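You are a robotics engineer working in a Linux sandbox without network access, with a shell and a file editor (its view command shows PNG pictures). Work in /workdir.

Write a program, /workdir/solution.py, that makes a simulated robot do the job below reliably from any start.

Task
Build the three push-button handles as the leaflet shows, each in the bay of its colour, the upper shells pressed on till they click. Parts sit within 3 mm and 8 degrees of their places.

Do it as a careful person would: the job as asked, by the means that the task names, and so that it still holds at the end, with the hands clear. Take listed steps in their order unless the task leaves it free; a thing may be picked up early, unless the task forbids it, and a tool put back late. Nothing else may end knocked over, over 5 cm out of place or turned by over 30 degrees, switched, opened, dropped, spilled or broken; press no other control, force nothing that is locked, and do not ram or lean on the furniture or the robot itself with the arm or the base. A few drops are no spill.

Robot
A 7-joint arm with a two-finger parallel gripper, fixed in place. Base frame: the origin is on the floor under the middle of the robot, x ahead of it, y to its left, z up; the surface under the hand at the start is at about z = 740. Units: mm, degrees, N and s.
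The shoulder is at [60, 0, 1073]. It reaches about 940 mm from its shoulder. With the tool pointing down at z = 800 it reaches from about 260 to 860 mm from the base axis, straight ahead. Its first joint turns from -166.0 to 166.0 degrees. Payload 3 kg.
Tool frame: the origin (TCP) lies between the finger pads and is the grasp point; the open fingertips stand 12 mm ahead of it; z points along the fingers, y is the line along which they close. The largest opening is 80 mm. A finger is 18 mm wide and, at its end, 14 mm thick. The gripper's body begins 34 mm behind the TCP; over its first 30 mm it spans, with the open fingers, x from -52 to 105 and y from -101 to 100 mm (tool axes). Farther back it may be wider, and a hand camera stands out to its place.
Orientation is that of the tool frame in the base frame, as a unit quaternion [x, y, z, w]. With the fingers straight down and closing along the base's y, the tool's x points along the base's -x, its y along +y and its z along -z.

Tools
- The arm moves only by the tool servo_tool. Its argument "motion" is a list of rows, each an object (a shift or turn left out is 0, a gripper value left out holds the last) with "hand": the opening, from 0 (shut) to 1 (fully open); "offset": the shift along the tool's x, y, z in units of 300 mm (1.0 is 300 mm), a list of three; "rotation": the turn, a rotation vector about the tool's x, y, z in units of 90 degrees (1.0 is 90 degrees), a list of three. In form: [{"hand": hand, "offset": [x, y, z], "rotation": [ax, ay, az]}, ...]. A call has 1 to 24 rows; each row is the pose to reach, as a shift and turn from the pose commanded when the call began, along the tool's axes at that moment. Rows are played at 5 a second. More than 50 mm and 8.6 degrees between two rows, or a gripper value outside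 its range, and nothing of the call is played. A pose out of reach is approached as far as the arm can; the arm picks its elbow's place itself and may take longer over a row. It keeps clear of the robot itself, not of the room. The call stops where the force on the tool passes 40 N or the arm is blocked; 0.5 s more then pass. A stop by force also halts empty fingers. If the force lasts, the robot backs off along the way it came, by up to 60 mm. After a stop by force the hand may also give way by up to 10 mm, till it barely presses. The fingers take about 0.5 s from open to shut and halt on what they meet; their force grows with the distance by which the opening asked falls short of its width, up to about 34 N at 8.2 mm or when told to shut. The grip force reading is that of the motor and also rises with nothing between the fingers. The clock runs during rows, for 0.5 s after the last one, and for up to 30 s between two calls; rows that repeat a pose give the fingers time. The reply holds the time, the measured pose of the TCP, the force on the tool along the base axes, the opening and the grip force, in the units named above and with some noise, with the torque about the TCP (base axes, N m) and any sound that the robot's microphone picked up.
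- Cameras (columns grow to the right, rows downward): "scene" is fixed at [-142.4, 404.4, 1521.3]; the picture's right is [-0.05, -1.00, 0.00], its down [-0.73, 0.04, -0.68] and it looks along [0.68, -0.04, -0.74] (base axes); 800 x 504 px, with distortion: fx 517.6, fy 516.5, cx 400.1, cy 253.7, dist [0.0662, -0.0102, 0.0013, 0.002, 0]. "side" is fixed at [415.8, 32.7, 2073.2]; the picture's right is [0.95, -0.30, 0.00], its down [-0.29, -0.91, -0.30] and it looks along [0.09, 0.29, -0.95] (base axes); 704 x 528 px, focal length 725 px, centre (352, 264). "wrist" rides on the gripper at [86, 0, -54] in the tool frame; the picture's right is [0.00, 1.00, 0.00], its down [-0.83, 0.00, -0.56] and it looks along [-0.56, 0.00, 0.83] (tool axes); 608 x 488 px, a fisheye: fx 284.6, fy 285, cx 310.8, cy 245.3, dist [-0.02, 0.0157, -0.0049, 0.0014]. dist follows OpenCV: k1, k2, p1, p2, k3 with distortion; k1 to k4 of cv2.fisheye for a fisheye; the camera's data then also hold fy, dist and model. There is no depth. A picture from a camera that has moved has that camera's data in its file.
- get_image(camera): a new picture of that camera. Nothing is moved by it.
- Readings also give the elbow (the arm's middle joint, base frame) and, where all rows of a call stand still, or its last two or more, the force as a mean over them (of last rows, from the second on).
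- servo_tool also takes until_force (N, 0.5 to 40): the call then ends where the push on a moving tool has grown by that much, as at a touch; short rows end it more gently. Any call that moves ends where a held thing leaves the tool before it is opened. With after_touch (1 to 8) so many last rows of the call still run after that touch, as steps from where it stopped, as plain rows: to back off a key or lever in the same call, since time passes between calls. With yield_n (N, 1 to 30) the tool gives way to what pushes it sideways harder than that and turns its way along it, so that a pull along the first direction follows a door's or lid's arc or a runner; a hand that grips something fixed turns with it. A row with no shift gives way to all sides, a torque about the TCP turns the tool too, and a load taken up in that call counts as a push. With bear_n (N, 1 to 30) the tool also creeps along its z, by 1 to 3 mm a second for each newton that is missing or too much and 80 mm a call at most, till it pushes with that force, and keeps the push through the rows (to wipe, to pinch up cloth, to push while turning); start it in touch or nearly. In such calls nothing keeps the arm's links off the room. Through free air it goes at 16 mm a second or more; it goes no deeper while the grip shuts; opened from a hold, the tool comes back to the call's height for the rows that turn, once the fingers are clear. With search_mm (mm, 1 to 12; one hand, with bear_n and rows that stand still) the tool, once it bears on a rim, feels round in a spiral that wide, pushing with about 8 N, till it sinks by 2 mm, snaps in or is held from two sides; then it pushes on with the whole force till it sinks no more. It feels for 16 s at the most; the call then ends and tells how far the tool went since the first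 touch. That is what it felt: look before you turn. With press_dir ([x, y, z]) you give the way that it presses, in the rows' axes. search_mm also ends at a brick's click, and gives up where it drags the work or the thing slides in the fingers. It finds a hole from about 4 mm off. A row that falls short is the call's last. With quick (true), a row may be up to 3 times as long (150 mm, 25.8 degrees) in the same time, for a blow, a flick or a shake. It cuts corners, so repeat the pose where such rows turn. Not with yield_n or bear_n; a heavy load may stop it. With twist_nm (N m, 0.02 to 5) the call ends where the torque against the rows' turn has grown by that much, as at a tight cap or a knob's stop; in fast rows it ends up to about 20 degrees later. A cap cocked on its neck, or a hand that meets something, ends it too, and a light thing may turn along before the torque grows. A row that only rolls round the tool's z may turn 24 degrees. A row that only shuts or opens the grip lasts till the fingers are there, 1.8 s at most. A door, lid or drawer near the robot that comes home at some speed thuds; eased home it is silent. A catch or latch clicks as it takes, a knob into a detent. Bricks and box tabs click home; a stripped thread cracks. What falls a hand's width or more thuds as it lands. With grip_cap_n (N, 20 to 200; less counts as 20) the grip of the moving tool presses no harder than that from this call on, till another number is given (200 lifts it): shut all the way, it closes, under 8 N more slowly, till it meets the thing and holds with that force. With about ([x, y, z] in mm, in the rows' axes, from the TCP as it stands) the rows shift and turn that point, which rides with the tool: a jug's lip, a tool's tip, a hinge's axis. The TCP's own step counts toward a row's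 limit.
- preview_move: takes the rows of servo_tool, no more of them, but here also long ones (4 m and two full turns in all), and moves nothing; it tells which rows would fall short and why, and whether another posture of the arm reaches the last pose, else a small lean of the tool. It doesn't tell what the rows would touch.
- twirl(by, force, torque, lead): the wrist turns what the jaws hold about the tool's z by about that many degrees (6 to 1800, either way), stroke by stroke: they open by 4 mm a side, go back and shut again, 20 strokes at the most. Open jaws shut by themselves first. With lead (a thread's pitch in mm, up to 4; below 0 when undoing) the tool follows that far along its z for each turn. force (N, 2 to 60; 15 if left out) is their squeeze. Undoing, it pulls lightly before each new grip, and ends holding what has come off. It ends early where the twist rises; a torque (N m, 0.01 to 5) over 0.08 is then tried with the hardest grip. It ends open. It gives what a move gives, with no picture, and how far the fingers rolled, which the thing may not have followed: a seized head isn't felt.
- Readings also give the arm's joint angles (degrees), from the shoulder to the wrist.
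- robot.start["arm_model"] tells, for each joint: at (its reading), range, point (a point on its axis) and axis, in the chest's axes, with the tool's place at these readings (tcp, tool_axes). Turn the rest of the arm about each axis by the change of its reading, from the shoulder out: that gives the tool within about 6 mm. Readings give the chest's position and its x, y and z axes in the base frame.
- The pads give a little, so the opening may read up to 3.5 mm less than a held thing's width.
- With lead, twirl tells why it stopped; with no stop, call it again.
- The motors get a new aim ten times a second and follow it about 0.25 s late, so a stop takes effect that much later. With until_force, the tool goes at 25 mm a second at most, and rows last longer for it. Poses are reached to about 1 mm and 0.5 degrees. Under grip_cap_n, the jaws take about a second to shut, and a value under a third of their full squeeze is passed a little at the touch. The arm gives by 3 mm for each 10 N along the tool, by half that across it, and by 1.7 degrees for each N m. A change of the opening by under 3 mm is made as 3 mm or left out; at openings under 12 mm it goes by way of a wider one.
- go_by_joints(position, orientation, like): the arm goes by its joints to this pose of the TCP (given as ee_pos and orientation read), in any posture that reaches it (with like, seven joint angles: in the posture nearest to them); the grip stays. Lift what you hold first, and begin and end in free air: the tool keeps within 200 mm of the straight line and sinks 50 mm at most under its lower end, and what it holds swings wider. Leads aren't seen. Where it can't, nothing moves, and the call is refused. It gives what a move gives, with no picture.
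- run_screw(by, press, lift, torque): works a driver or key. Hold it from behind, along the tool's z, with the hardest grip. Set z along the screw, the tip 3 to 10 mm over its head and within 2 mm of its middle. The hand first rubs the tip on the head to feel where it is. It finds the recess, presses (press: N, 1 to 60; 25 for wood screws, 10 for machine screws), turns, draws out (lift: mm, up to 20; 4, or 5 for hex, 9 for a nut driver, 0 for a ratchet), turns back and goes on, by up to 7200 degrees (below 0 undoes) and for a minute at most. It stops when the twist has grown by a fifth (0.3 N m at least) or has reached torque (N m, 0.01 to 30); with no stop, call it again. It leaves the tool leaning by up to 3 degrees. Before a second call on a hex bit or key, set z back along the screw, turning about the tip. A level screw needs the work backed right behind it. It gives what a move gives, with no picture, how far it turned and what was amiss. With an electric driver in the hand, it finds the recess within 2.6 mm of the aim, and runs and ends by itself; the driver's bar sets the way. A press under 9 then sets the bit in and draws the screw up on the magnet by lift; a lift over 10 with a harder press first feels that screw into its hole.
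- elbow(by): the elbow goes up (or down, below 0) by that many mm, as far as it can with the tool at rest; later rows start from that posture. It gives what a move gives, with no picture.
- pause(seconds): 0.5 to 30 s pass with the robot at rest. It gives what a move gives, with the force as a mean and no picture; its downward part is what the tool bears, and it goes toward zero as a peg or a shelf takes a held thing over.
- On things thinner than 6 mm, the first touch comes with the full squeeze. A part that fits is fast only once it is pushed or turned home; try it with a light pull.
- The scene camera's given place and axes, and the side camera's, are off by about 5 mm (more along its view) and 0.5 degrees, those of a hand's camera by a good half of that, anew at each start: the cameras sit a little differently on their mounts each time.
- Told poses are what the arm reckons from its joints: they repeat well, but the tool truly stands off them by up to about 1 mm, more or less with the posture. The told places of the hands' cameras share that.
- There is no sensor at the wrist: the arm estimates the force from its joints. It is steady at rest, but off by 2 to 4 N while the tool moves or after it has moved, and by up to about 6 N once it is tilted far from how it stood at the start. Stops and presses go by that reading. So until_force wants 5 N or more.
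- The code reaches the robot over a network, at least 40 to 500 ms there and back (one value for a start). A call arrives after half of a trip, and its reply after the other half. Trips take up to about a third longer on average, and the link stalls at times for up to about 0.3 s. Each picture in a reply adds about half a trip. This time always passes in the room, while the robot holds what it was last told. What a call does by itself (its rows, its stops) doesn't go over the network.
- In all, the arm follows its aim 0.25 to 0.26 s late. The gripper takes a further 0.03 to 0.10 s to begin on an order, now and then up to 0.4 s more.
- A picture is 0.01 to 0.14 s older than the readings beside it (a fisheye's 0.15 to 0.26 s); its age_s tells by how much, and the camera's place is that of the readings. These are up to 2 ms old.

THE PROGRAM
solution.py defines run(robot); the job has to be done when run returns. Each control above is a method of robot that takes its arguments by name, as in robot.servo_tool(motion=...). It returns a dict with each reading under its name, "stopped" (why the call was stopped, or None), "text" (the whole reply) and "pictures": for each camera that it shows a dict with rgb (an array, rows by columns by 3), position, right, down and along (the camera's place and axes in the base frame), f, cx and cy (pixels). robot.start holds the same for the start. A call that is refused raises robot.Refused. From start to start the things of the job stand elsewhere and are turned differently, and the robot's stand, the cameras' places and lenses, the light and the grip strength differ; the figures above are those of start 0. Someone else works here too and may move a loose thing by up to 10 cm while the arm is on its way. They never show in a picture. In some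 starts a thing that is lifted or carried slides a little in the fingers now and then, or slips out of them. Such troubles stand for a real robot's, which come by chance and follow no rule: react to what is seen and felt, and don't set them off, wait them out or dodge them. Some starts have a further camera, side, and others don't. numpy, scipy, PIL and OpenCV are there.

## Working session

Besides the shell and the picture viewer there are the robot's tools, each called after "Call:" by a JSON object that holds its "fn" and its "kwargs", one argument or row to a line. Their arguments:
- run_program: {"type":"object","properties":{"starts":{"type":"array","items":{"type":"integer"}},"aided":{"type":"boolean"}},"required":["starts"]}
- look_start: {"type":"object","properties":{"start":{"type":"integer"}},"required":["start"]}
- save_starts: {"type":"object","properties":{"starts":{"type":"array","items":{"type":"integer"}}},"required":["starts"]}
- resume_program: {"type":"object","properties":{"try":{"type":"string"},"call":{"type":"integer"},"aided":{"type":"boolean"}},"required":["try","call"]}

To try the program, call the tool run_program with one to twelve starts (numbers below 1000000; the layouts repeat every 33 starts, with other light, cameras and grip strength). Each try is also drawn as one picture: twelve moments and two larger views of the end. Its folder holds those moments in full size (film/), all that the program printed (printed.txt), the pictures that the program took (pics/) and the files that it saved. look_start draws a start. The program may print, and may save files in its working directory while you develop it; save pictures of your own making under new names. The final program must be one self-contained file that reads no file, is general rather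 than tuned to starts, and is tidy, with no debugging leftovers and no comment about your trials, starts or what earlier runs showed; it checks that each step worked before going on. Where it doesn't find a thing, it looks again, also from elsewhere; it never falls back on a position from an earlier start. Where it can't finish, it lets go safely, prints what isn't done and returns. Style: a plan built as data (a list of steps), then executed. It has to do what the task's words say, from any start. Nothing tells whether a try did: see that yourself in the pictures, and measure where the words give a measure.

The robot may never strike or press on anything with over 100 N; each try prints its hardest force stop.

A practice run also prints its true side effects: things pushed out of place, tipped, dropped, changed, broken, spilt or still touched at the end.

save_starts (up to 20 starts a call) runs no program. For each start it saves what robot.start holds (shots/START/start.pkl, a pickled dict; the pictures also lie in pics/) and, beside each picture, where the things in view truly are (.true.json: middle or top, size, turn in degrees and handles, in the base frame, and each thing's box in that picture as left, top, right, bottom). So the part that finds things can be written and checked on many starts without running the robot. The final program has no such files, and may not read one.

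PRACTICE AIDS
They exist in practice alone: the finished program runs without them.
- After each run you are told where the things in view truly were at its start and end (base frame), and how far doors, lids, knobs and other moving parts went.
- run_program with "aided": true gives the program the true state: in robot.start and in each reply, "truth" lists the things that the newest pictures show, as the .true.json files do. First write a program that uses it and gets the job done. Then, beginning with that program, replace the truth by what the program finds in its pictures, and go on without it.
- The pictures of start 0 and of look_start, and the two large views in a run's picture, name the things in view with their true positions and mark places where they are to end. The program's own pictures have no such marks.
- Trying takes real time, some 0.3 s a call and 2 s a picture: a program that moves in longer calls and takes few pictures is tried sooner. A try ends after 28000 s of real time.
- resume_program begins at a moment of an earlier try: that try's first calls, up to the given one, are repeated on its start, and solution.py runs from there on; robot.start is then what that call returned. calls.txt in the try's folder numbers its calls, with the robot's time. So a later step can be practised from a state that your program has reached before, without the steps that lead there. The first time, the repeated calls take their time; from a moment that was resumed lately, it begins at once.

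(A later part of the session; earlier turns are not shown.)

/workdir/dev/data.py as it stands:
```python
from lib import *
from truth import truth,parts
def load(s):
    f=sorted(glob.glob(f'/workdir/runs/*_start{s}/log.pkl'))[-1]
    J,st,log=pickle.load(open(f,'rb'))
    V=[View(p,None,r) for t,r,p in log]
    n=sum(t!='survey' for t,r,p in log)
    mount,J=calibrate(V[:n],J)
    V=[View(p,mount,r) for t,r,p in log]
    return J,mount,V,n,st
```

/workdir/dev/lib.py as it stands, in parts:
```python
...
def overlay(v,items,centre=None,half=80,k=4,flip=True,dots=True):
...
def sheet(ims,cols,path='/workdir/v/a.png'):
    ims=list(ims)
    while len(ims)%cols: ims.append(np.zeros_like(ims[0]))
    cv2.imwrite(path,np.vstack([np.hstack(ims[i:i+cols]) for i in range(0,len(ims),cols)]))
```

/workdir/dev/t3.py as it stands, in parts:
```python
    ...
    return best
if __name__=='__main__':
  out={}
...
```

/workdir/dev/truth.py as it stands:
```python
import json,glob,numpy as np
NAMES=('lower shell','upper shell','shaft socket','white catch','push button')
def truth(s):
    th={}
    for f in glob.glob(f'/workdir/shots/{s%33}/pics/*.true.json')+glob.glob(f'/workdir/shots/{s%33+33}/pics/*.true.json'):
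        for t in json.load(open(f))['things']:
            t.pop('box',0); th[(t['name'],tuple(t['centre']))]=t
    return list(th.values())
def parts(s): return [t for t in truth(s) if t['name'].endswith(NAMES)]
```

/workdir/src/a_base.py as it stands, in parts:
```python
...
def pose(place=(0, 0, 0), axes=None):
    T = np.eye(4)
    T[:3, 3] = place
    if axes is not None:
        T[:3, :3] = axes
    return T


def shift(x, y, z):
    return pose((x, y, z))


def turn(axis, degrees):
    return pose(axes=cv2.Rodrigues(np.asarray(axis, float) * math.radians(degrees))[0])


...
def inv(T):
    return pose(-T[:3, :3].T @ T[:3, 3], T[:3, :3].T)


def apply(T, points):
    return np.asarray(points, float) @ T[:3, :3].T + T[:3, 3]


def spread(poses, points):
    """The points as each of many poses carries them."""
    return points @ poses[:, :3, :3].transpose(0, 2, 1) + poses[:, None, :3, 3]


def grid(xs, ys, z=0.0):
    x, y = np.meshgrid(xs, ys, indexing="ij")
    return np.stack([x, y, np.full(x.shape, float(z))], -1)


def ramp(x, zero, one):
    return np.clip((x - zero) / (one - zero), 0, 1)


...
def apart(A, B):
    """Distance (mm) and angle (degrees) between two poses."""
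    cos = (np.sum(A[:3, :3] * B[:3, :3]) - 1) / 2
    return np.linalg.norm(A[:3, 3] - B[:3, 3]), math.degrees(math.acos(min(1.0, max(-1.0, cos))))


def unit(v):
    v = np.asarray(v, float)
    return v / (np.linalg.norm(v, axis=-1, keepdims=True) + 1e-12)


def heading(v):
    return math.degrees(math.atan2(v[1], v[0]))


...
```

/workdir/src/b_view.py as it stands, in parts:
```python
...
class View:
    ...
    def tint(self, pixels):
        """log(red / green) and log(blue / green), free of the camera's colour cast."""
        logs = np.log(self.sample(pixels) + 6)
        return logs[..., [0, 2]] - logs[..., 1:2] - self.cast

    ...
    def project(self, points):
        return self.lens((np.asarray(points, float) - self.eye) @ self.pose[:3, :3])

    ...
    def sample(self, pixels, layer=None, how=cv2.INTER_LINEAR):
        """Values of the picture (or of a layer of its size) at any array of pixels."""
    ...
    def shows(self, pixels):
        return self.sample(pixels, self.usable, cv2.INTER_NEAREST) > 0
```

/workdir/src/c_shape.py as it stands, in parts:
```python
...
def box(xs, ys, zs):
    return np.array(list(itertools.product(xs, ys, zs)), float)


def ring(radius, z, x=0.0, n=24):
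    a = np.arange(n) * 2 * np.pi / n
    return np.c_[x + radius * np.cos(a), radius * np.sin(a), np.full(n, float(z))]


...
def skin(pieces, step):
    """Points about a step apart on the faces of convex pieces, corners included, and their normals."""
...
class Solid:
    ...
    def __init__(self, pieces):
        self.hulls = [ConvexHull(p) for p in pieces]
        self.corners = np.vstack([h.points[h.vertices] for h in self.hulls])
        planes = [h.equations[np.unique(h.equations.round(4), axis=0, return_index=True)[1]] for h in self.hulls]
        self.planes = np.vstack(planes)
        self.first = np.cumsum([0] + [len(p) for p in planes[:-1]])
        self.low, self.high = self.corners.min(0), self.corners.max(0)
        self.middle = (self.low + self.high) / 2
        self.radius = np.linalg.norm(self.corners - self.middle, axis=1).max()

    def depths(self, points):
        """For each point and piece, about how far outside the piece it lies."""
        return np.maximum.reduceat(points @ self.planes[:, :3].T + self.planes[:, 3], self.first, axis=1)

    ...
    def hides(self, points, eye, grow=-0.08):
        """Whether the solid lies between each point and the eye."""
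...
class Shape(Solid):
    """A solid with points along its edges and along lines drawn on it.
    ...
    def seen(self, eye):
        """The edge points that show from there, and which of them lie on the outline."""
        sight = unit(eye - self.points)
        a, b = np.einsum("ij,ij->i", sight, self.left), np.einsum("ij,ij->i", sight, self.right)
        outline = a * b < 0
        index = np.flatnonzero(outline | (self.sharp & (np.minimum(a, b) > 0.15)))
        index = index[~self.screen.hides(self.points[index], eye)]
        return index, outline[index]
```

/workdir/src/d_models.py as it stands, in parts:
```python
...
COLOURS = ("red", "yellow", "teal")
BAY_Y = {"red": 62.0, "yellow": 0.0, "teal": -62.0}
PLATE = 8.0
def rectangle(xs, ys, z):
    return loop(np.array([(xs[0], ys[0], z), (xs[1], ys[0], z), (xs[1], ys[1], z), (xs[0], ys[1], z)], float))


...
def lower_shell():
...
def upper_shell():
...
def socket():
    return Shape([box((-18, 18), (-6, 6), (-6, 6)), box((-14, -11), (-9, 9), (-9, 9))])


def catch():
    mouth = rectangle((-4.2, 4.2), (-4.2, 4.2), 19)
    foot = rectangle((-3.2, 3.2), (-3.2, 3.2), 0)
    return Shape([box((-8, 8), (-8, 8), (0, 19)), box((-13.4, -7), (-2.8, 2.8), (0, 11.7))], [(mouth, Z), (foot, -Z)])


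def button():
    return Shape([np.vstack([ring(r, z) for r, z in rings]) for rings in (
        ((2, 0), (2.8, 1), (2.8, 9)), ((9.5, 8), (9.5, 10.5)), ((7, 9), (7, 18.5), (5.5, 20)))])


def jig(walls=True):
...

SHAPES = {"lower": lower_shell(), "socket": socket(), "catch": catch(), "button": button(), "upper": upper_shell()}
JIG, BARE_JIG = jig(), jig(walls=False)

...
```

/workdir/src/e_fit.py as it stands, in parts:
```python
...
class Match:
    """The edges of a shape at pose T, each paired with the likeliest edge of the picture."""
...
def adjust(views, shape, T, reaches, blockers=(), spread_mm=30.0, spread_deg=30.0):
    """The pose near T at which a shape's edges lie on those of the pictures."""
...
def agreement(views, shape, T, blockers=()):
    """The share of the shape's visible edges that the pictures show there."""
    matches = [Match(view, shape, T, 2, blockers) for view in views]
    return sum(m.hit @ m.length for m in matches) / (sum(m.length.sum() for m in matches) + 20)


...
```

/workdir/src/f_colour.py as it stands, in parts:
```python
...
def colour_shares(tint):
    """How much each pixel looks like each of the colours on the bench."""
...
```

View /workdir/v/a.png

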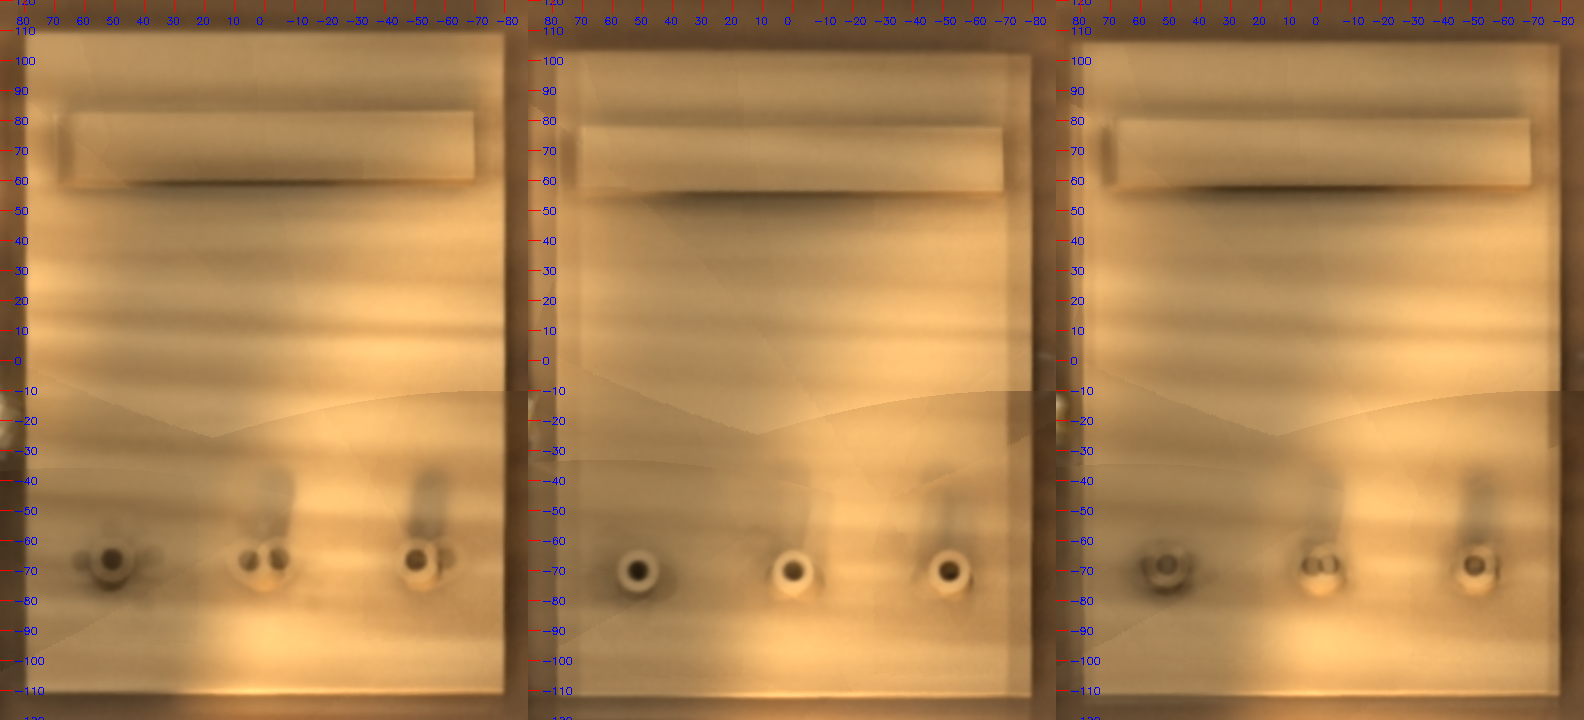

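```bash
cd /workdir && python3 - <<'E'
s=open('src/c_shape.py').read()
s=s.replace('''        self.hulls = [ConvexHull(p) for p in pieces]
        self.corners = np.vstack([h.points[h.vertices] for h in self.hulls])''','''        self.hulls = [ConvexHull(p) for p in pieces]
        self.pieces = [h.points[h.vertices] for h in self.hulls]
        self.corners = np.vstack(self.pieces)''')
s=s.replace('''    def depths(self, points):''','''    def placed(self, T):
        return [apply(T, piece) for piece in self.pieces]

    def depths(self, points):''')
open('src/c_shape.py','w').write(s)
s=open('src/d_models.py').read()
s=s.replace('''SHAPES = {"lower": lower_shell(), "socket": socket(), "catch": catch(), "button": button(), "upper": upper_shell()}
''','''def board(half_width, fittings=()):
    return Shape([box((-110, 110), (-half_width, half_width), (0, 9))] + list(fittings), step=4, skip=lambda p: p[:, 2] < 1)


CUPS = [np.vstack([ring(7, z, -70, 12) for z in (8, 19)]) + (0, y, 0) for y in (-52, 0, 52)]
BOARDS = (board(85), board(80, CUPS + [box((56, 79), (-70, 70), (8, 19))]))
''')
open('src/d_models.py','w').write(s)
E
cat > src/d_parts.py <<'E'

# ---------------------------------------------------------------- what is known of each kind of part


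class Kind:
    """A kind of part.

    seat: its place in the bay; rests: the ways it can lie, upright first; paint: the colour of its surface points.
    """

    def __init__(self, name, shape, seat, rests, paint, step):
        self.name, self.shape, self.seat = name, shape, shift(*seat)
        self.rests = [shift(0, 0, -apply(R, shape.corners)[:, 2].min()) @ R for R in rests]
        points, normals = skin(shape.pieces, step)
        outside = shape.distance(points + 0.3 * normals) > 0
        self.skin, self.normals, self.patch = points[outside], normals[outside], step ** 2
        self.paint = np.array([paint(p, n) for p, n in zip(self.skin, self.normals)])
        self.is_shell, self.is_round = name in ("lower", "upper"), name == "button"


def upper_paint(p, n):
    return "dark" if math.hypot(p[0] - 12, p[1]) < 7.5 and n[2] > 0.9 else "own"


def catch_paint(p, n):
    return "brass" if p[0] < -8.1 else "hole" if max(abs(p[:2])) < 3.5 else "white"


FLAT = np.eye(4)
SHELL_RESTS = [FLAT, turn(X, 180), turn(X, 90), turn(X, -90)]
KINDS = {kind.name: kind for kind in (
    Kind("lower", lower_shell(), (0, 0, 0), SHELL_RESTS, lambda p, n: "own", 3.5),
    Kind("socket", socket(), (-21, 0, 15), [turn(Y, 5.9), turn(Y, 90), turn(Y, -90)], lambda p, n: "metal", 2.5),
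    Kind("catch", catch(), (12, 0, 3), [FLAT, turn(X, 90), turn(X, -90), turn(Y, 90), turn(X, 180)], catch_paint, 2),
    Kind("button", button(), (12, 0, 14), [FLAT, turn(Y, 47), turn(Y, 107), turn(Y, 180)], lambda p, n: "dark", 2),
    Kind("upper", upper_shell(), (0, 0, 15), SHELL_RESTS, upper_paint, 3.5))}


class Part:
    """One part on the bench; bay is set once it has been put in."""

    def __init__(self, kind, colour, T):
        self.kind, self.colour, self.pose, self.bay = kind, colour, T, None

    @property
    def middle(self):
        return apply(self.pose, self.kind.shape.middle)

    @property
    def pieces(self):
        return self.kind.shape.placed(self.pose)
E
cat > src/j_find.py <<'E'

# ---------------------------------------------------------------- finding the boards and the parts

WINDOWS = [((-388, 194), (-410, 352)), ((190, 330), (-410, -216)), ((190, 330), (216, 350))]
SCREWS = [ring(5.5, 0, x, 10) + (0, y, 0) for x in (-54, 54) for y in (-92, 92)]
BINS = 8


def fill(layer, view, points, value):
    pixels = np.clip(view.project(points), -2000, 2000)
    cv2.fillConvexPoly(layer, cv2.convexHull(np.round(pixels * 8).astype(np.int32)), value, shift=3)


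def cover(layer, view, T, xs, ys, z, value):
    """Draw a level rectangle, whose sides the lens bends."""
    outline = np.vstack([np.linspace(a, b, 40) for a, b in rectangle(xs, ys, z)])
    pixels = np.clip(view.project(apply(T, outline)), -2000, 2000)
    cv2.fillPoly(layer, [np.round(pixels * 8).astype(np.int32)], value, shift=3)


class Evidence:
    """What a picture shows beyond the bench, the jig and the things that are known already."""

    def __init__(self, view, jig, boards, parts):
        self.view = view
        self.open = np.zeros_like(view.usable)
        for xs, ys in WINDOWS:
            cover(self.open, view, jig, xs, ys, -PLATE, 1)
        self.open = cv2.dilate(self.open, np.ones((3, 3), np.uint8)) & view.usable
        self.plate = np.zeros_like(view.usable)
        for z in (0, -PLATE):
            cover(self.plate, view, jig, (-62, 62), (-100, 100), z, 1)
        self.lines = np.zeros_like(view.usable)
        for shape, T in [(JIG, jig)] + boards:
            for z in (shape.low[2], shape.pieces[0][:, 2].max()):
                rim = np.vstack([np.linspace(a, b, 12) for a, b in rectangle(*np.c_[shape.low, shape.high][:2], z)])
                cv2.polylines(self.lines, [np.round(view.project(apply(T, rim)) * 8).astype(np.int32)], True, 1, 2, shift=3)
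            for piece in shape.placed(T)[1:]:
                fill(self.lines, view, piece, 1)
        for screw in SCREWS:
            fill(self.lines, view, apply(jig, screw), 1)
        self.labels = np.zeros_like(view.usable)
        for y in BAY_Y.values():
            cover(self.labels, view, jig, (-59.5, -45.5), (y - 17, y + 17), 0, 1)
        self.lines = cv2.dilate(self.lines | self.labels, np.ones((3, 3), np.uint8))
        for part in parts:
            self.explain(part)
        pixels = np.stack(np.indices(view.usable.shape)[::-1], -1)
        self.shares = colour_shares(view.tint(pixels))
        light = view.image.mean(2)
        wood = self.shares["wood"] * self.open
        usual = np.median(light[wood > 0.5]) if (wood > 0.5).any() else light.mean()
        coloured = np.maximum.reduce([self.shares[c] for c in COLOURS])
        self.shares["dark"] = ramp(light / usual, 0.85, 0.6) * (1 - 0.7 * self.shares["wood"]) * (1 - coloured)
        self.shares["white"] = ramp(light / usual, 0.8, 1.2) * self.shares["grey"]
        self.shares["metal"] = ramp(light / usual, 0.55, 0.8) * self.shares["grey"]
        self.shares["brass"] = self.shares["yellow"]
        strength = view.tensor[..., 0] + view.tensor[..., 2]
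        self.busy = strength / (strength + 0.03 ** 2)

    def explain(self, part):
        taken = np.zeros_like(self.open)
        for piece in part.pieces:
            fill(taken, self.view, piece, 1)
        self.open &= 1 - cv2.dilate(taken, np.ones((5, 5), np.uint8))

    def liking(self, colour, window=np.s_[:, :]):
        """From -1 to 1, how much more each pixel looks like this colour than like the ground that is there."""
        shares = {k: s[window] for k, s in self.shares.items()}
        if colour == "hole":
            return np.zeros_like(shares["grey"])
        on_plate = {"white": -shares["dark"], "metal": -shares["dark"], "brass": 1 - 2 * shares["grey"],
                    "dark": 2 * shares["dark"] - 1}.get(colour, shares[colour] - shares["grey"])
        on_wood = 2 * shares[colour] - 1
        if colour == "metal":
            on_wood = shares["metal"] - 0.3 * shares["wood"] - shares["dark"] - shares["red"] - shares["teal"]
        told = self.open[window] & (1 - self.labels[window])
        return (np.where(self.plate[window], on_plate, on_wood) * told).astype(np.float32)

    def edges(self, window):
        """For each direction, how near a new edge that runs across it is."""
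        tensor = self.view.tensor[window]
        angle = np.arange(BINS) * np.pi / BINS
        across = tensor @ np.array([np.cos(angle) ** 2, np.sin(2 * angle), np.sin(angle) ** 2], np.float32)
        total = tensor[..., :1] + tensor[..., 2:]
        layers = (across / (total + 1e-7)) ** 3 * across / (across + 0.03 ** 2)
        fresh = (self.open[window] & (1 - self.lines[window]))[..., None]
        return cv2.GaussianBlur(np.where(fresh, layers - 0.15, 0).astype(np.float32), (0, 0), 1.3)

    def merit(self, point):
        """How well the picture shows the surroundings of a point."""
        view = self.view
        around = point + 14 * np.vstack([np.eye(3), -np.eye(3)[:2]])
        sight = view.eye - point
        distance = np.linalg.norm(sight)
        return view.shows(view.project(around)).mean() ** 4 * ramp(sight[2] / distance, 0.25, 0.6) * 150 / distance


def best_views(evidence, point, count=3):
    """The few pictures that show a point best, from directions that differ."""
    merit = np.array([e.merit(point) for e in evidence])
    sights = unit([e.view.eye - point for e in evidence])
    chosen = []
    while len(chosen) < count and merit.max() > 0.12:
        chosen.append(evidence[merit.argmax()])
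        merit = merit * ramp(np.linalg.norm(sights - sights[merit.argmax()], axis=1), 0.05, 0.5)
    return chosen


def fused(evidence, layers, places):
    """A map over places, averaged from the pictures that show each one from near by."""
    total = weights = 0
    for e, layer in zip(evidence, layers):
        pixels = e.view.project(places)
        weight = e.view.shows(pixels) * (170 / np.linalg.norm(places - e.view.eye, axis=-1)) ** 4
        total, weights = total + weight * e.view.sample(pixels, layer), weights + weight
    return (total / (weights + 0.03)).astype(np.float32)


def find_boards(views, jig):
    """The two light boards, by the step in brightness round their rims."""
    cell = 3.0
    places = apply(jig, grid(np.arange(-400, 330, cell), np.arange(-430, 370, cell), 1))
    slopes = weights = 0
    for view in views:
        pixels = view.project(places)
        light = cv2.GaussianBlur(np.log(view.sample(pixels).mean(-1) + 20), (0, 0), 1)
        shown = cv2.erode(view.shows(pixels).astype(np.uint8), np.ones((7, 7), np.uint8))
        weight = (shown * (170 / np.linalg.norm(places - view.eye, axis=-1)) ** 4)[..., None]
        slopes, weights = slopes + weight * np.tanh(np.stack(np.gradient(light), -1) / 0.06), weights + weight
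    slopes = (slopes / (weights + 0.03)).astype(np.float32)
    scores = []
    for yaw in range(0, 180, 3):
        rim = np.zeros((101, 101, 2), np.float32)
        for a, b in rectangle((-110, 110), (-82.5, 82.5), 0):
            i, j, _ = np.round(apply(turn(Z, yaw), np.linspace(a, b, 40)) / cell + 50).astype(int).T
            rim[i, j] = apply(turn(Z, yaw + 90), unit(b - a))[:2] / 160
        scores.append(sum(cv2.filter2D(slopes[..., k], -1, rim[..., k], borderType=cv2.BORDER_CONSTANT) for k in (0, 1)))
    scores, boards = np.array(scores), []
    scores[:, np.linalg.norm(places - jig[:3, 3], axis=-1) < 120] = 0
    for _ in BOARDS:
        k, i, j = np.unravel_index(scores.argmax(), scores.shape)
        scores[:, np.linalg.norm(places - places[i, j], axis=-1) < 150] = 0
        near = sorted(views, key=lambda v: np.linalg.norm(v.eye - places[i, j]))[:6]
        near = [v for v in views if np.linalg.norm(v.eye - places[i, j]) < 330] or near
        T = pose(places[i, j], jig[:3, :3]) @ shift(0, 0, -9) @ turn(Z, 3 * k)
        T = adjust(near, BOARDS[0], T, (10, 8, 6), (), (10, 10, 0.02), (0.002, 0.002, 5))
        tries = [(shape, adjust(near, shape, T @ turn(Z, flip), (6, 4, 2), (), (10, 10, 0.02), (0.002, 0.002, 5)))
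                 for shape, flip in ((BOARDS[0], 0), (BOARDS[1], 0), (BOARDS[1], 180))]
        boards.append(max(tries, key=lambda t: agreement(near, *t) + 0.15 * (t[0] is BOARDS[1])))
    return boards


def attitudes(kind):
    """The ways a part may lie, turned about the vertical or propped up by an edge, with its lowest point at 0."""
    props = [turn(Y, a) for a in (-32, -16, 16, 32)] + [turn(X, a) for a in (-20, 20)]
    props = props if kind.name != "catch" else [turn(axis, a) for axis in (X, Y) for a in (-28, 28)]
    ways = kind.rests + [prop @ kind.rests[0] for prop in props if not kind.is_round]
    ways += [turn(Y, a) for a in (20, 75, 135) if kind.is_round]
    poses = []
    for way in ways:
        middle = apply(way, kind.shape.middle)
        way = shift(-middle[0], -middle[1], -apply(way, kind.shape.corners)[:, 2].min()) @ way
        spun = kind.is_round and abs(way[2, 2]) > 0.99
        poses += [turn(Z, yaw) @ way for yaw in range(0, 1 if spun else 360, 10 if kind.is_shell else 15)]
    return np.array(poses)


ATTITUDES = {name: attitudes(kind) for name, kind in KINDS.items()}


def guesses(kind, colour, evidence, point, levels, radius, count):
    """The likeliest rough poses of a part near a point, tried in every attitude and on each level."""
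    shape = kind.shape
    poses = np.concatenate([shift(point[0], point[1], z) @ ATTITUDES[kind.name] for z in levels])
    moves = grid(*[np.linspace(-radius, radius, 2 * math.ceil(radius / 2.2) + 1)] * 2).reshape(-1, 3)
    moves = moves[np.linalg.norm(moves, axis=1) < 1.1 * radius]
    pick = np.random.default_rng(0)
    edge = pick.permutation(len(shape.points))[:170 if not kind.is_round else 300]
    spot = pick.permutation(len(kind.skin))[:170]
    paints, paint = np.unique(kind.paint[spot], return_inverse=True)
    score = np.zeros((len(poses), len(moves)), np.float32)
    for e in evidence:
        view = e.view
        steps = np.round(view.project(point + moves) - view.project(point)).astype(int)
        points, spots = spread(poses, shape.points[edge]), spread(poses, kind.skin[spot])
        pixels, spot_pixels = view.project(points), view.project(spots)
        along = view.project(spread(poses, shape.points[edge] + shape.along[edge])) - pixels
        size = np.array(view.usable.shape[::-1])
        low = np.clip(pixels.min((0, 1)) + steps.min(0) - 8, 0, size - 2).astype(int)
        high = np.clip(pixels.max((0, 1)) + steps.max(0) + 8, low + 2, size).astype(int)
        window = np.s_[low[1]:high[1], low[0]:high[0]]
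        layers = [e.liking(colour if p == "own" else p, window) for p in paints]
        pad = np.abs(steps).max() + 1
        table = np.pad(np.dstack([e.edges(window)] + layers), ((pad, pad), (pad, pad), (0, 0)))
        sight = np.einsum("hi,hij->hj", unit(view.eye - point)[None], poses[:, :3, :3])
        a, b = sight @ shape.left[edge].T, sight @ shape.right[edge].T
        shown = (a * b < 0) | (shape.sharp[edge] & (np.minimum(a, b) > 0.15))
        scale = view.focal[0] / np.linalg.norm(view.eye - point)
        weight = np.c_[shown * np.linalg.norm(along, axis=-1) * shape.length[edge] * len(shape.points) / len(edge),
                       np.maximum(sight @ kind.normals[spot].T, 0) * kind.patch * scale / 5 * len(kind.skin) / len(spot)]
        layer = np.c_[np.round(np.arctan2(along[..., 0], -along[..., 1]) * BINS / np.pi).astype(int) % BINS,
                      np.tile(BINS + paint, (len(poses), 1))]
        cells = np.clip(np.round(np.concatenate([pixels, spot_pixels], 1)) - low, 0, high - low - 1).astype(int) + pad
        strides = np.array([table.shape[2], table.shape[2] * table.shape[1]])
        index, offsets, table = cells @ strides + layer, steps @ strides, table.ravel()
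        for h, used in enumerate(weight > 0):
            score[h] += weight[h, used].astype(np.float32) @ table[index[h, used, None] + offsets]
    found = []
    for h in np.argsort(-score.max(1)):
        T = pose(moves[score[h].argmax()]) @ poses[h]
        if all(differs(kind, T, other, 5, 25) for other in found):
            found.append(T)
            if len(found) == count:
                break
    return found


def mismatch(kind, A, B):
    """Distance and angle between two poses of a part, leaving out turns that change nothing."""
    distance = np.linalg.norm(apply(A, kind.shape.middle) - apply(B, kind.shape.middle))
    if kind.is_round:
        return distance, math.degrees(math.acos(np.clip(A[:3, 2] @ B[:3, 2], -1, 1)))
    return distance, min(apart(A @ turn(X, roll), B)[1] for roll in range(0, 360 if kind.name == "socket" else 1, 90))


def differs(kind, A, B, mm, degrees):
    distance, angle = mismatch(kind, A, B)
    return distance > mm or angle > degrees


def rate(kind, colour, T, evidence):
    """How much of the pictures a part at this pose accounts for, and the shares of its edges and colours that fit."""
    hits = length = paint = area = 0
    for e in evidence:
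        view = e.view
        scale = view.focal[0] / np.linalg.norm(view.eye - T[:3, 3])
        m = Match(view, kind.shape, T, 2)
        pixels = view.project(m.points)
        fresh = view.sample(pixels, e.open, cv2.INTER_NEAREST) * (1 - 0.75 * view.sample(pixels, e.lines, cv2.INTER_NEAREST))
        hits, length = hits + (m.hit * fresh) @ m.length, length + fresh @ m.length
        eye = apply(inv(T), view.eye)
        facing = np.einsum("ij,ij->i", unit(eye - kind.skin), kind.normals)
        shown = np.flatnonzero(facing > 0.1)
        shown = shown[~kind.shape.hides(kind.skin[shown], eye)]
        pixels = view.project(apply(T, kind.skin[shown]))
        size = np.array(view.usable.shape[::-1])
        low = np.clip(pixels.min(0) - 2, 0, size - 2).astype(int)
        high = np.clip(pixels.max(0) + 3, low + 2, size).astype(int)
        for name in np.unique(kind.paint[shown]):
            these = kind.paint[shown] == name
            layer = e.liking(colour if name == "own" else name, np.s_[low[1]:high[1], low[0]:high[0]])
            weight = facing[shown[these]] * kind.patch * scale / 5
            paint, area = paint + weight @ view.sample(pixels[these] - low, layer), area + weight.sum()
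    return hits - 0.3 * length + paint, hits / (length + 20), paint / (area + 1)


def identify(kinds, colour, evidence, point, levels, radius, seeds=()):
    """The part that best accounts for what the pictures show near a point: its rating, its kind and its pose."""
    views = [e.view for e in evidence]
    best = None
    for kind in kinds:
        for T in guesses(kind, colour, evidence, point, levels, radius, 7) + list(seeds):
            T = adjust(views, kind.shape, T, (6, 5, 4, 3, 2, 2), (), 3, 10)
            rating = rate(kind, colour, T, evidence)
            if best is None or rating[0] > best[0][0]:
                best = (rating, kind, T)
    return best
E
cat > dev/t10.py <<'E'
from data import *
def prep(s):
    J,mount,V,n,st=load(s)
    pl=apply(J,grid(np.arange(-36,57,4),np.arange(-92,93,4)).reshape(-1,3))
    cast=np.median(np.vstack([v.tint(v.project(pl)) for v in V[:n]]),0)
    for v in V: v.cast=cast
    return J,V,n
NM={'lower shell':'lower','upper shell':'upper','shaft socket':'socket','white catch':'catch','push button':'button'}
def kind_of(t): return [v for k,v in NM.items() if t['name'].endswith(k)][0]
if __name__=='__main__':
  for s in map(int,sys.argv[1:]):
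    J,V,n=prep(s); t0=time.time(); B=find_boards(V,J); print('boards',[(BOARDS.index(b),T[:3,3],round(heading(T[:3,0])),round(agreement(V,b,T),2)) for b,T in B],time.time()-t0)
    t0=time.time(); E=[Evidence(v,J,B,[]) for v in V]; print(time.time()-t0); ims=[]
    for t in parts(s)[:15]:
        k=kind_of(t); c=np.array(t['centre'])+(3,-3,0); ev=best_views(E,c); col=t['name'].split()[0]; t0=time.time()
        res=[identify([KINDS[q]],col,ev,c,(740,749),10) for q in (('lower','upper') if k in ('lower','upper') else ('socket','catch','button'))]
        res.sort(key=lambda r:r[1].name!=k); r,kk,T=res[0]; C=apply(T,kk.shape.corners)
        print(k,len(ev),np.array(r),'others',[(q[1].name,np.array(q[0])) for q in res[1:]],'d',apply(T,kk.shape.middle)-t['centre'],'yaw %.0f tilt %.0f/%d'%((heading(T[:3,0])-90-t['yaw']+180)%360-180,np.degrees(np.arccos(T[2,2])),t['tilt']),'%.1fs'%(time.time()-t0))
        ims+=[overlay(e.view,[(kk.shape,T)],half=65 if kk.is_shell else 40,k=2 if kk.is_shell else 3.25) for e in ev[:2]]
    sheet(ims,6)
E
cd dev; python3 t10.py 26
```

```text
boards [(0, array([459.15, 591.59, 740.32]), 51, np.float64(0.67)), (1, array([733.49, 261.6 , 739.92]), 46, np.float64(0.56))] 1.7112226486206055
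1.6518120765686035
lower 3 [2124.27    0.64    0.81] others [('upper', array([1901.51,    0.47,    0.81]))] d [-0.49  0.26 -0.25] yaw -0 tilt 0/0 1.2s
socket 3 [367.98   0.54   0.48] others [('catch', array([-7.05,  0.24,  0.05])), ('button', array([-175.75,    0.23,   -0.6 ]))] d [-0.28  0.69 -0.68] yaw 1 tilt 2/0 1.1s
catch 3 [338.68   0.65   0.48] others [('socket', array([147.6 ,   0.28,   0.48])), ('button', array([-184.3 ,    0.28,   -0.91]))] d [ 1.79 -3.1   0.41] yaw -90 tilt 1/0 1.2s
button 3 [289.99   0.6    0.47] others [('socket', array([-288.48,    0.15,   -0.41])), ('catch', array([-418.21,    0.17,   -0.86]))] d [-0.77  0.34  0.37] yaw 23 tilt 107/107 1.2s
lower 3 [2928.39    0.72    0.81] others [('upper', array([2302.32,    0.46,    0.76]))] d [ 0.16 -0.48  0.22] yaw -0 tilt 0/0 1.6s
socket 3 [262.54   0.54   0.33] others [('catch', array([-89.44,   0.25,  -0.22])), ('button', array([-156.33,    0.22,   -0.65]))] d [-0.47  0.23 -1.12] yaw -1 tilt 24/24 1.3s
catch 3 [414.22   0.56   0.61] others [('socket', array([201.87,   0.28,   0.52])), ('button', array([-176.01,    0.19,   -0.56]))] d [-0.43 -0.17  0.29] yaw -153 tilt 90/90 1.3s
button 3 [242.47   0.51   0.53] others [('socket', array([-197.94,    0.13,   -0.3 ])), ('catch', array([-354.56,    0.19,   -0.85]))] d [-0.83  0.62 -0.55] yaw 48 tilt 4/0 1.2s
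lower 3 [2562.17    0.78    0.56] others [('upper', array([1767.65,    0.38,    0.6 ]))] d [-1.14  0.36 -0.08] yaw -0 tilt 0/0 1.4s
socket 3 [53.74  0.28  0.14] others [('catch', array([-90.12,   0.17,  -0.08])), ('button', array([-274.46,    0.19,   -0.78]))] d [ 0.41 -1.31 -8.73] yaw -5 tilt 8/41 1.5s
catch 3 [396.01   0.72   0.19] others [('socket', array([194.4 ,   0.28,   0.46])), ('button', array([-208.82,    0.28,   -0.65]))] d [-0.58 -0.61  0.68] yaw -1 tilt 1/0 1.2s
button 3 [306.75   0.61   0.63] others [('socket', array([-233.1 ,    0.23,   -0.61])), ('catch', array([-261.7 ,    0.24,   -0.89]))] d [-0.56 -0.1  -0.38] yaw -3 tilt 11/0 1.0s
upper 3 [3027.33    0.52    0.8 ] others [('lower', array([2221.44,    0.62,    0.81]))] d [-0.96  0.58 -2.62] yaw 179 tilt 177/5 1.2s
upper 3 [1782.91    0.52    0.73] others [('lower', array([1081.25,    0.21,    0.77]))] d [-0.7  -0.53 -2.03] yaw 1 tilt 179/0 1.2s
upper 3 [961.27   0.65   0.68] others [('lower', array([941.97,   0.55,   0.71]))] d [-0.38 -0.75  0.09] yaw 0 tilt 8/6 1.1s
```

View /workdir/v/a.png

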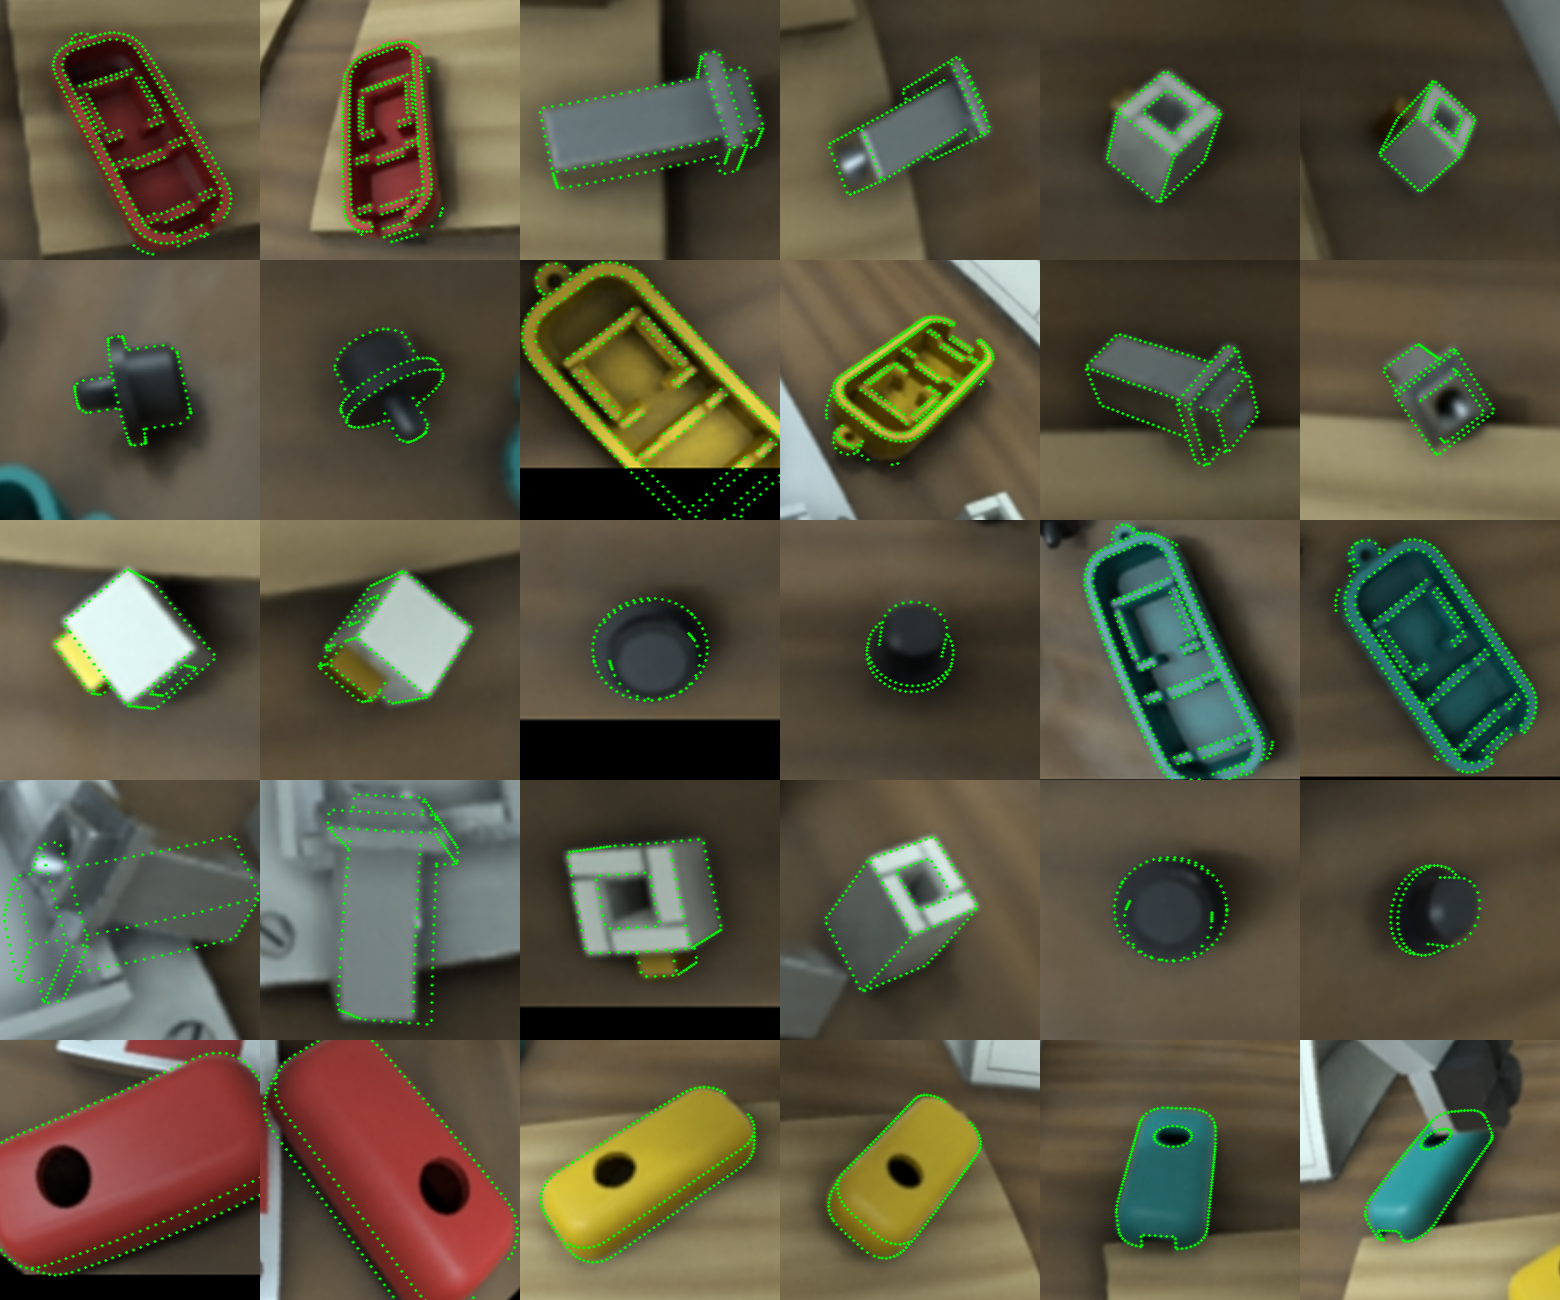

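```bash
cd /workdir && python3 - <<'E'
s=open('src/d_parts.py').read()
a=s.index('class Kind:'); b=s.index('class Part:')
s=s[:a]+'''class Kind:
    """A kind of part.

    seat: its place in the bay; rests: the ways it can lie, upright first;
    coats: its colours in the order of painting, as (name, convex patch, the direction it shows from or None).
    """

    def __init__(self, name, shape, seat, rests, coats):
        self.name, self.shape, self.seat, self.coats = name, shape, shift(*seat), coats
        self.is_shell, self.is_round = name in ("lower", "upper"), name == "button"
        self.rests = [shift(0, 0, -apply(R, shape.corners)[:, 2].min()) @ R for R in rests]
        step = 3.5 if self.is_shell else 2.0
        points, normals = skin(shape.pieces, step)
        outside = shape.distance(points + 0.3 * normals) > 0
        self.skin, self.normals, self.patch = points[outside], normals[outside], step ** 2
        self.paint = np.full(len(self.skin), coats[0][0], object)
        for paint, patch, _ in coats:
            self.paint[((self.skin > patch.min(0) - 0.1) & (self.skin < patch.max(0) + 0.1)).all(1)] = paint


def kinds():
    flat = np.eye(4)
    shell_rests = [flat, turn(X, 180), turn(X, 90), turn(X, -90)]
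    lower, metal, white, black, upper = lower_shell(), socket(), catch(), button(), upper_shell()
    body, nose = white.pieces
    return [
        Kind("lower", lower, (0, 0, 0), shell_rests, [("own", p, None) for p in lower.pieces]),
        Kind("socket", metal, (-21, 0, 15), [turn(Y, 5.9), turn(Y, 90), turn(Y, -90)],
             [("metal", p, None) for p in metal.pieces]),
        Kind("catch", white, (12, 0, 3), [flat, turn(X, 90), turn(X, -90), turn(Y, 90), turn(X, 180)],
             [("brass", nose, None), ("white", body, None), ("brass", np.minimum(nose, (-8.3, 9, 19)), -X)]),
        Kind("button", black, (12, 0, 14), [flat, turn(Y, 47), turn(Y, 107), turn(Y, 180)],
             [("dark", p, None) for p in black.pieces]),
        Kind("upper", upper, (0, 0, 15), shell_rests,
             [("own", p, None) for p in upper.pieces] + [("hole", ring(7, 15, 12), Z)])]


KINDS = {kind.name: kind for kind in kinds()}
SHELLS = [KINDS["lower"], KINDS["upper"]]
INNARDS = [KINDS["socket"], KINDS["catch"], KINDS["button"]]


'''+s[b:]
open('src/d_parts.py','w').write(s)

s=open('src/j_find.py').read()
s=s.replace('''        self.shares["brass"] = self.shares["yellow"]
''','''        self.shares["brass"] = self.shares["yellow"]
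        self.shares["hole"] = ramp(light / usual, 0.7, 0.4)
''')
a=s.index('        if colour == "hole":'); b=s.index('    def edges(self')
s=s[:a]+'''        on_wood = on_plate = 2 * shares[colour] - 1
        if colour in ("white", "metal"):
            on_plate = -shares["dark"]
        if colour == "metal":
            on_wood = shares["metal"] - 0.3 * shares["wood"] - shares["dark"] - shares["red"] - shares["teal"]
        if colour in ("brass", "hole"):
            on_wood = on_plate = 4 * shares[colour] - 1.5
        told = self.open[window] & (1 - self.labels[window])
        return (np.where(self.plate[window], on_plate, on_wood) * told).astype(np.float32)

    def window(self, pixels, margin):
        """The corner and the slices of the part of the picture round some pixels."""
        size, pixels = np.array(self.open.shape[::-1]), pixels.reshape(-1, 2)
        low = np.clip(pixels.min(0) - margin, 0, size - 2).astype(int)
        high = np.clip(pixels.max(0) + margin, low + 2, size).astype(int)
        return low, np.s_[low[1]:high[1], low[0]:high[0]]

'''+s[b:]
a=s.index('        size = np.array(view.usable.shape[::-1])\n        low = np.clip(pixels.min((0, 1))'); b=s.index('        layers = [e.liking(')
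s=s[:a]+'''        low, window = e.window(pixels, np.abs(steps).max() + 8)
'''+s[b:]
s=s.replace("- low, 0, high - low - 1).astype(int) + pad","- low, 0, np.array(layers[0].shape[::-1]) - 1)\n        cells = cells.astype(int) + pad")
a=s.index('        eye = apply(inv(T), view.eye)\n        facing'); b=s.index('    return hits - 0.3')
s=s[:a]+'''        eye = apply(inv(T), view.eye)
        _, window = e.window(view.project(apply(T, kind.shape.corners)), 3)
        painted = np.zeros_like(e.open)
        names = sorted({coat[0] for coat in kind.coats})
        for name, patch, facing in kind.coats:
            if facing is None or (eye - patch.mean(0)) @ facing > 0:
                fill(painted, view, apply(T, patch), names.index(name) + 1)
        for number, name in enumerate(names, 1):
            these = painted[window] == number
            paint += e.liking(colour if name == "own" else name, window)[these].sum() / (5 * scale)
            area += (these & (e.open[window] > 0)).sum() / (5 * scale)
'''+s[b:]
s=s.replace("hits = length = paint = area = 0\n","hits = length = paint = area = 0.0\n")
s=s.replace("props = [turn(Y, a) for a in (-32, -16, 16, 32)]","props = [turn(Y, a) for a in (-32, -16, 16, 32) + ((-48, 44) if kind.name == \"socket\" else ())]\n    props += [turn(X, a) for a in (-20, 20)]#").replace("# + [turn(X, a) for a in (-20, 20)]","")
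s=s.replace("def identify(kinds, colour, evidence, point, levels, radius, seeds=()):","def identify(kinds, colour, evidence, point, levels, radius, seeds=(), count=8):").replace("levels, radius, 7)","levels, radius, count)")
open('src/j_find.py','w').write(s)
E
cat > dev/t10.py <<'E'
from data import *
def prep(s):
    J,mount,V,n,st=load(s)
    pl=apply(J,grid(np.arange(-36,57,4),np.arange(-92,93,4)).reshape(-1,3))
    cast=np.median(np.vstack([v.tint(v.project(pl)) for v in V[:n]]),0)
    for v in V: v.cast=cast
    return J,V,n
NM={'lower shell':'lower','upper shell':'upper','shaft socket':'socket','white catch':'catch','push button':'button'}
def kind_of(t): return [v for k,v in NM.items() if t['name'].endswith(k)][0]
if __name__=='__main__':
  ims=[]
  for s in map(int,sys.argv[1:]):
    J,V,n=prep(s); B=find_boards(V,J); print('boards',[(BOARDS.index(b),T[:2,3].round(),round(heading(T[:3,0])),round(float(agreement(V,b,T)),2)) for b,T in B])
    E=[Evidence(v,J,B,[]) for v in V]
    for t in parts(s)[:15]:
        k=kind_of(t); c=np.array(t['centre'])+(3,-3,0); ev=best_views(E,c,4); col=t['name'].split()[0]; t0=time.time()
        res=[identify([KINDS[q]],col,ev,c,(740,749),10) for q in (('lower','upper') if k in ('lower','upper') else ('socket','catch','button'))]
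        res.sort(key=lambda r:r[1].name!=k); r,kk,T=res[0]; C=apply(T,kk.shape.corners)
        dy=(heading(T[:3,0])-90-t['yaw']+180)%360-180; tl=np.degrees(np.arccos(T[2,2])); d=apply(T,kk.shape.middle)-t['centre']
        bad=np.abs(d).max()>2.5 or (abs(dy)>6 and k!='button' and t['tilt']<60) or (abs(tl-t['tilt'])>8 and not(k=='socket' and t['tilt']==90)) or max(q[0][0] for q in res[1:])>0.8*r[0]
        if bad or r[1]<0.5:
          print(s,k,len(ev),np.array(r),'others',[(q[1].name,np.array(q[0])) for q in res[1:]],'d',d,'yaw %.0f tilt %.0f/%d'%(dy,tl,t['tilt']))
          ims+=[overlay(e.view,[(kk.shape,T)],half=65 if kk.is_shell else 40,k=2 if kk.is_shell else 3.25) for e in (ev*3)[:3]]
  sheet(ims,6)
E
cd dev; time python3 t10.py 26 3 5 7
```

```text
boards [(0, array([459., 592.]), 51, 0.67), (1, array([733., 262.]), 46, 0.56)]
26 socket 4 [124.98   0.29   0.16] others [('catch', array([-120.47,    0.21,   -0.09])), ('button', array([-323.87,    0.21,   -0.77]))] d [-0.76 -0.89 -1.91] yaw -11 tilt 25/41
26 button 4 [409.67   0.58   0.65] others [('socket', array([-425.43,    0.14,   -0.43])), ('catch', array([-604.94,    0.19,   -1.04]))] d [-0.55 -0.14 -0.29] yaw -18 tilt 12/0
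26 upper 4 [4121.84    0.62    0.97] others [('lower', array([3350.6 ,    0.58,    0.86]))] d [-1.07  0.72 -1.41] yaw -1 tilt 3/5
26 upper 4 [2348.01    0.63    0.91] others [('lower', array([1934.44,    0.53,    0.77]))] d [-0.66 -0.13 -0.71] yaw 0 tilt 7/0
26 upper 4 [1319.56    0.66    0.72] others [('lower', array([1113.14,    0.48,    0.7 ]))] d [-0.32 -0.79 -0.04] yaw 0 tilt 7/6
boards [(0, array([392., 538.]), 54, 0.71), (1, array([759., 211.]), 47, 0.56)]
3 catch 4 [320.73   0.53   0.32] others [('socket', array([281.71,   0.29,   0.51])), ('button', array([-229.97,    0.28,   -0.86]))] d [-0.28 -0.06 -0.03] yaw 0 tilt 1/0
3 socket 4 [348.58   0.42   0.36] others [('catch', array([-141.17,    0.22,   -0.18])), ('button', array([-218.89,    0.21,   -0.7 ]))] d [-0.13  0.18 -1.2 ] yaw 1 tilt 5/6
3 button 4 [260.12   0.5    0.47] others [('socket', array([-363.22,    0.11,   -0.36])), ('catch', array([-616.05,    0.15,   -1.05]))] d [-0.1  -0.01 -1.11] yaw 174 tilt 8/0
3 lower 4 [2142.62    0.51    0.7 ] others [('upper', array([1840.14,    0.63,    0.82]))] d [ 0.95  0.22 -0.51] yaw 0 tilt 1/0
3 socket 3 [113.23   0.31   0.22] others [('catch', array([-186.01,    0.17,   -0.46])), ('button', array([-115.47,    0.21,   -0.5 ]))] d [ 8.41  3.28 -0.99] yaw -7 tilt 15/6
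3 upper 4 [3179.95    0.69    1.01] others [('lower', array([2594.9 ,    0.67,    0.88]))] d [ 0.14 -0.34 -1.91] yaw -0 tilt 14/13
3 upper 4 [2948.28    0.61    0.86] others [('lower', array([2636.3 ,    0.67,    0.81]))] d [ 0.37 -0.3  -1.57] yaw 0 tilt 6/0
3 upper 4 [2931.83    0.69    0.88] others [('lower', array([2469.28,    0.7 ,    0.77]))] d [ 0.4   0.35 -1.68] yaw 0 tilt 6/0
boards [(1, array([ 606., -231.]), -4, 0.53), (0, array([620., 203.]), 176, 0.57)]
5 socket 4 [359.75   0.49   0.26] others [('catch', array([-138.4 ,    0.22,   -0.2 ])), ('button', array([-167.74,    0.23,   -0.5 ]))] d [ 0.77 -0.58  0.17] yaw 90 tilt 7/90
5 button 4 [342.88   0.57   0.59] others [('socket', array([-351.65,    0.1 ,   -0.44])), ('catch', array([-564.99,    0.19,   -1.02]))] d [ 0.4  -0.62  0.04] yaw -23 tilt 11/0
5 lower 4 [2367.09    0.44    0.71] others [('upper', array([2044.1 ,    0.39,    0.74]))] d [ 1.32  0.51 -0.84] yaw 2 tilt 13/4
5 socket 4 [526.99   0.48   0.43] others [('catch', array([-46.51,   0.2 ,   0.04])), ('button', array([-251.07,    0.23,   -0.67]))] d [ 0.45 -0.93  0.02] yaw 0 tilt 7/6
5 button 4 [219.3    0.43   0.4 ] others [('socket', array([-386.58,    0.19,   -0.5 ])), ('catch', array([-584.  ,    0.21,   -1.06]))] d [-0.51 -0.88  0.88] yaw -121 tilt 8/0
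5 socket 4 [286.27   0.43   0.26] others [('catch', array([-116.01,    0.3 ,   -0.25])), ('button', array([-164.84,    0.24,   -0.54]))] d [ 1.9  -0.25  0.17] yaw -1 tilt 10/6
5 button 4 [205.94   0.51   0.39] others [('socket', array([-140.52,    0.19,   -0.39])), ('catch', array([-313.57,    0.16,   -0.96]))] d [0.89 0.34 0.14] yaw -91 tilt 12/0
5 upper 4 [2807.23    0.59    0.99] others [('lower', array([2411.9 ,    0.63,    0.88]))] d [-0.57  0.53  0.32] yaw -0 tilt 3/0
5 upper 4 [2990.27    0.56    0.71] others [('lower', array([2456.55,    0.52,    0.63]))] d [ 0.52 -1.08 -2.06] yaw 1 tilt 6/19
5 upper 4 [1950.66    0.63    0.84] others [('lower', array([1763.32,    0.62,    0.82]))] d [-0.02 -0.32 -0.03] yaw -0 tilt 23/21
boards [(0, array([359., 719.]), 49, 0.76), (1, array([664., 395.]), 45, 0.6)]
7 lower 4 [2654.27    0.61    0.91] others [('upper', array([2132.79,    0.63,    0.91]))] d [ 0.77 -0.94  1.52] yaw -0 tilt 0/0
7 socket 4 [106.73   0.45  -0.08] others [('catch', array([-147.79,    0.19,   -0.06])), ('button', array([-312.09,    0.26,   -0.7 ]))] d [ 0.55 -0.42  1.14] yaw -1 tilt 3/6
7 upper 4 [2743.02    0.63    0.94] others [('lower', array([2463.05,    0.65,    0.9 ]))] d [ 0.08 -0.3   0.53] yaw 0 tilt 5/0
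7 upper 4 [2250.71    0.69    0.63] others [('lower', array([1978.17,    0.7 ,    0.6 ]))] d [ 0.48 -0.31 -0.15] yaw 1 tilt 5/0
7 upper 4 [2579.88    0.59    0.82] others [('lower', array([2071.16,    0.64,    0.68]))] d [ 1.01 -0.21 -0.69] yaw -0 tilt 2/0
real	1m55.025s
user	1m51.030s
sys	0m2.222s
```

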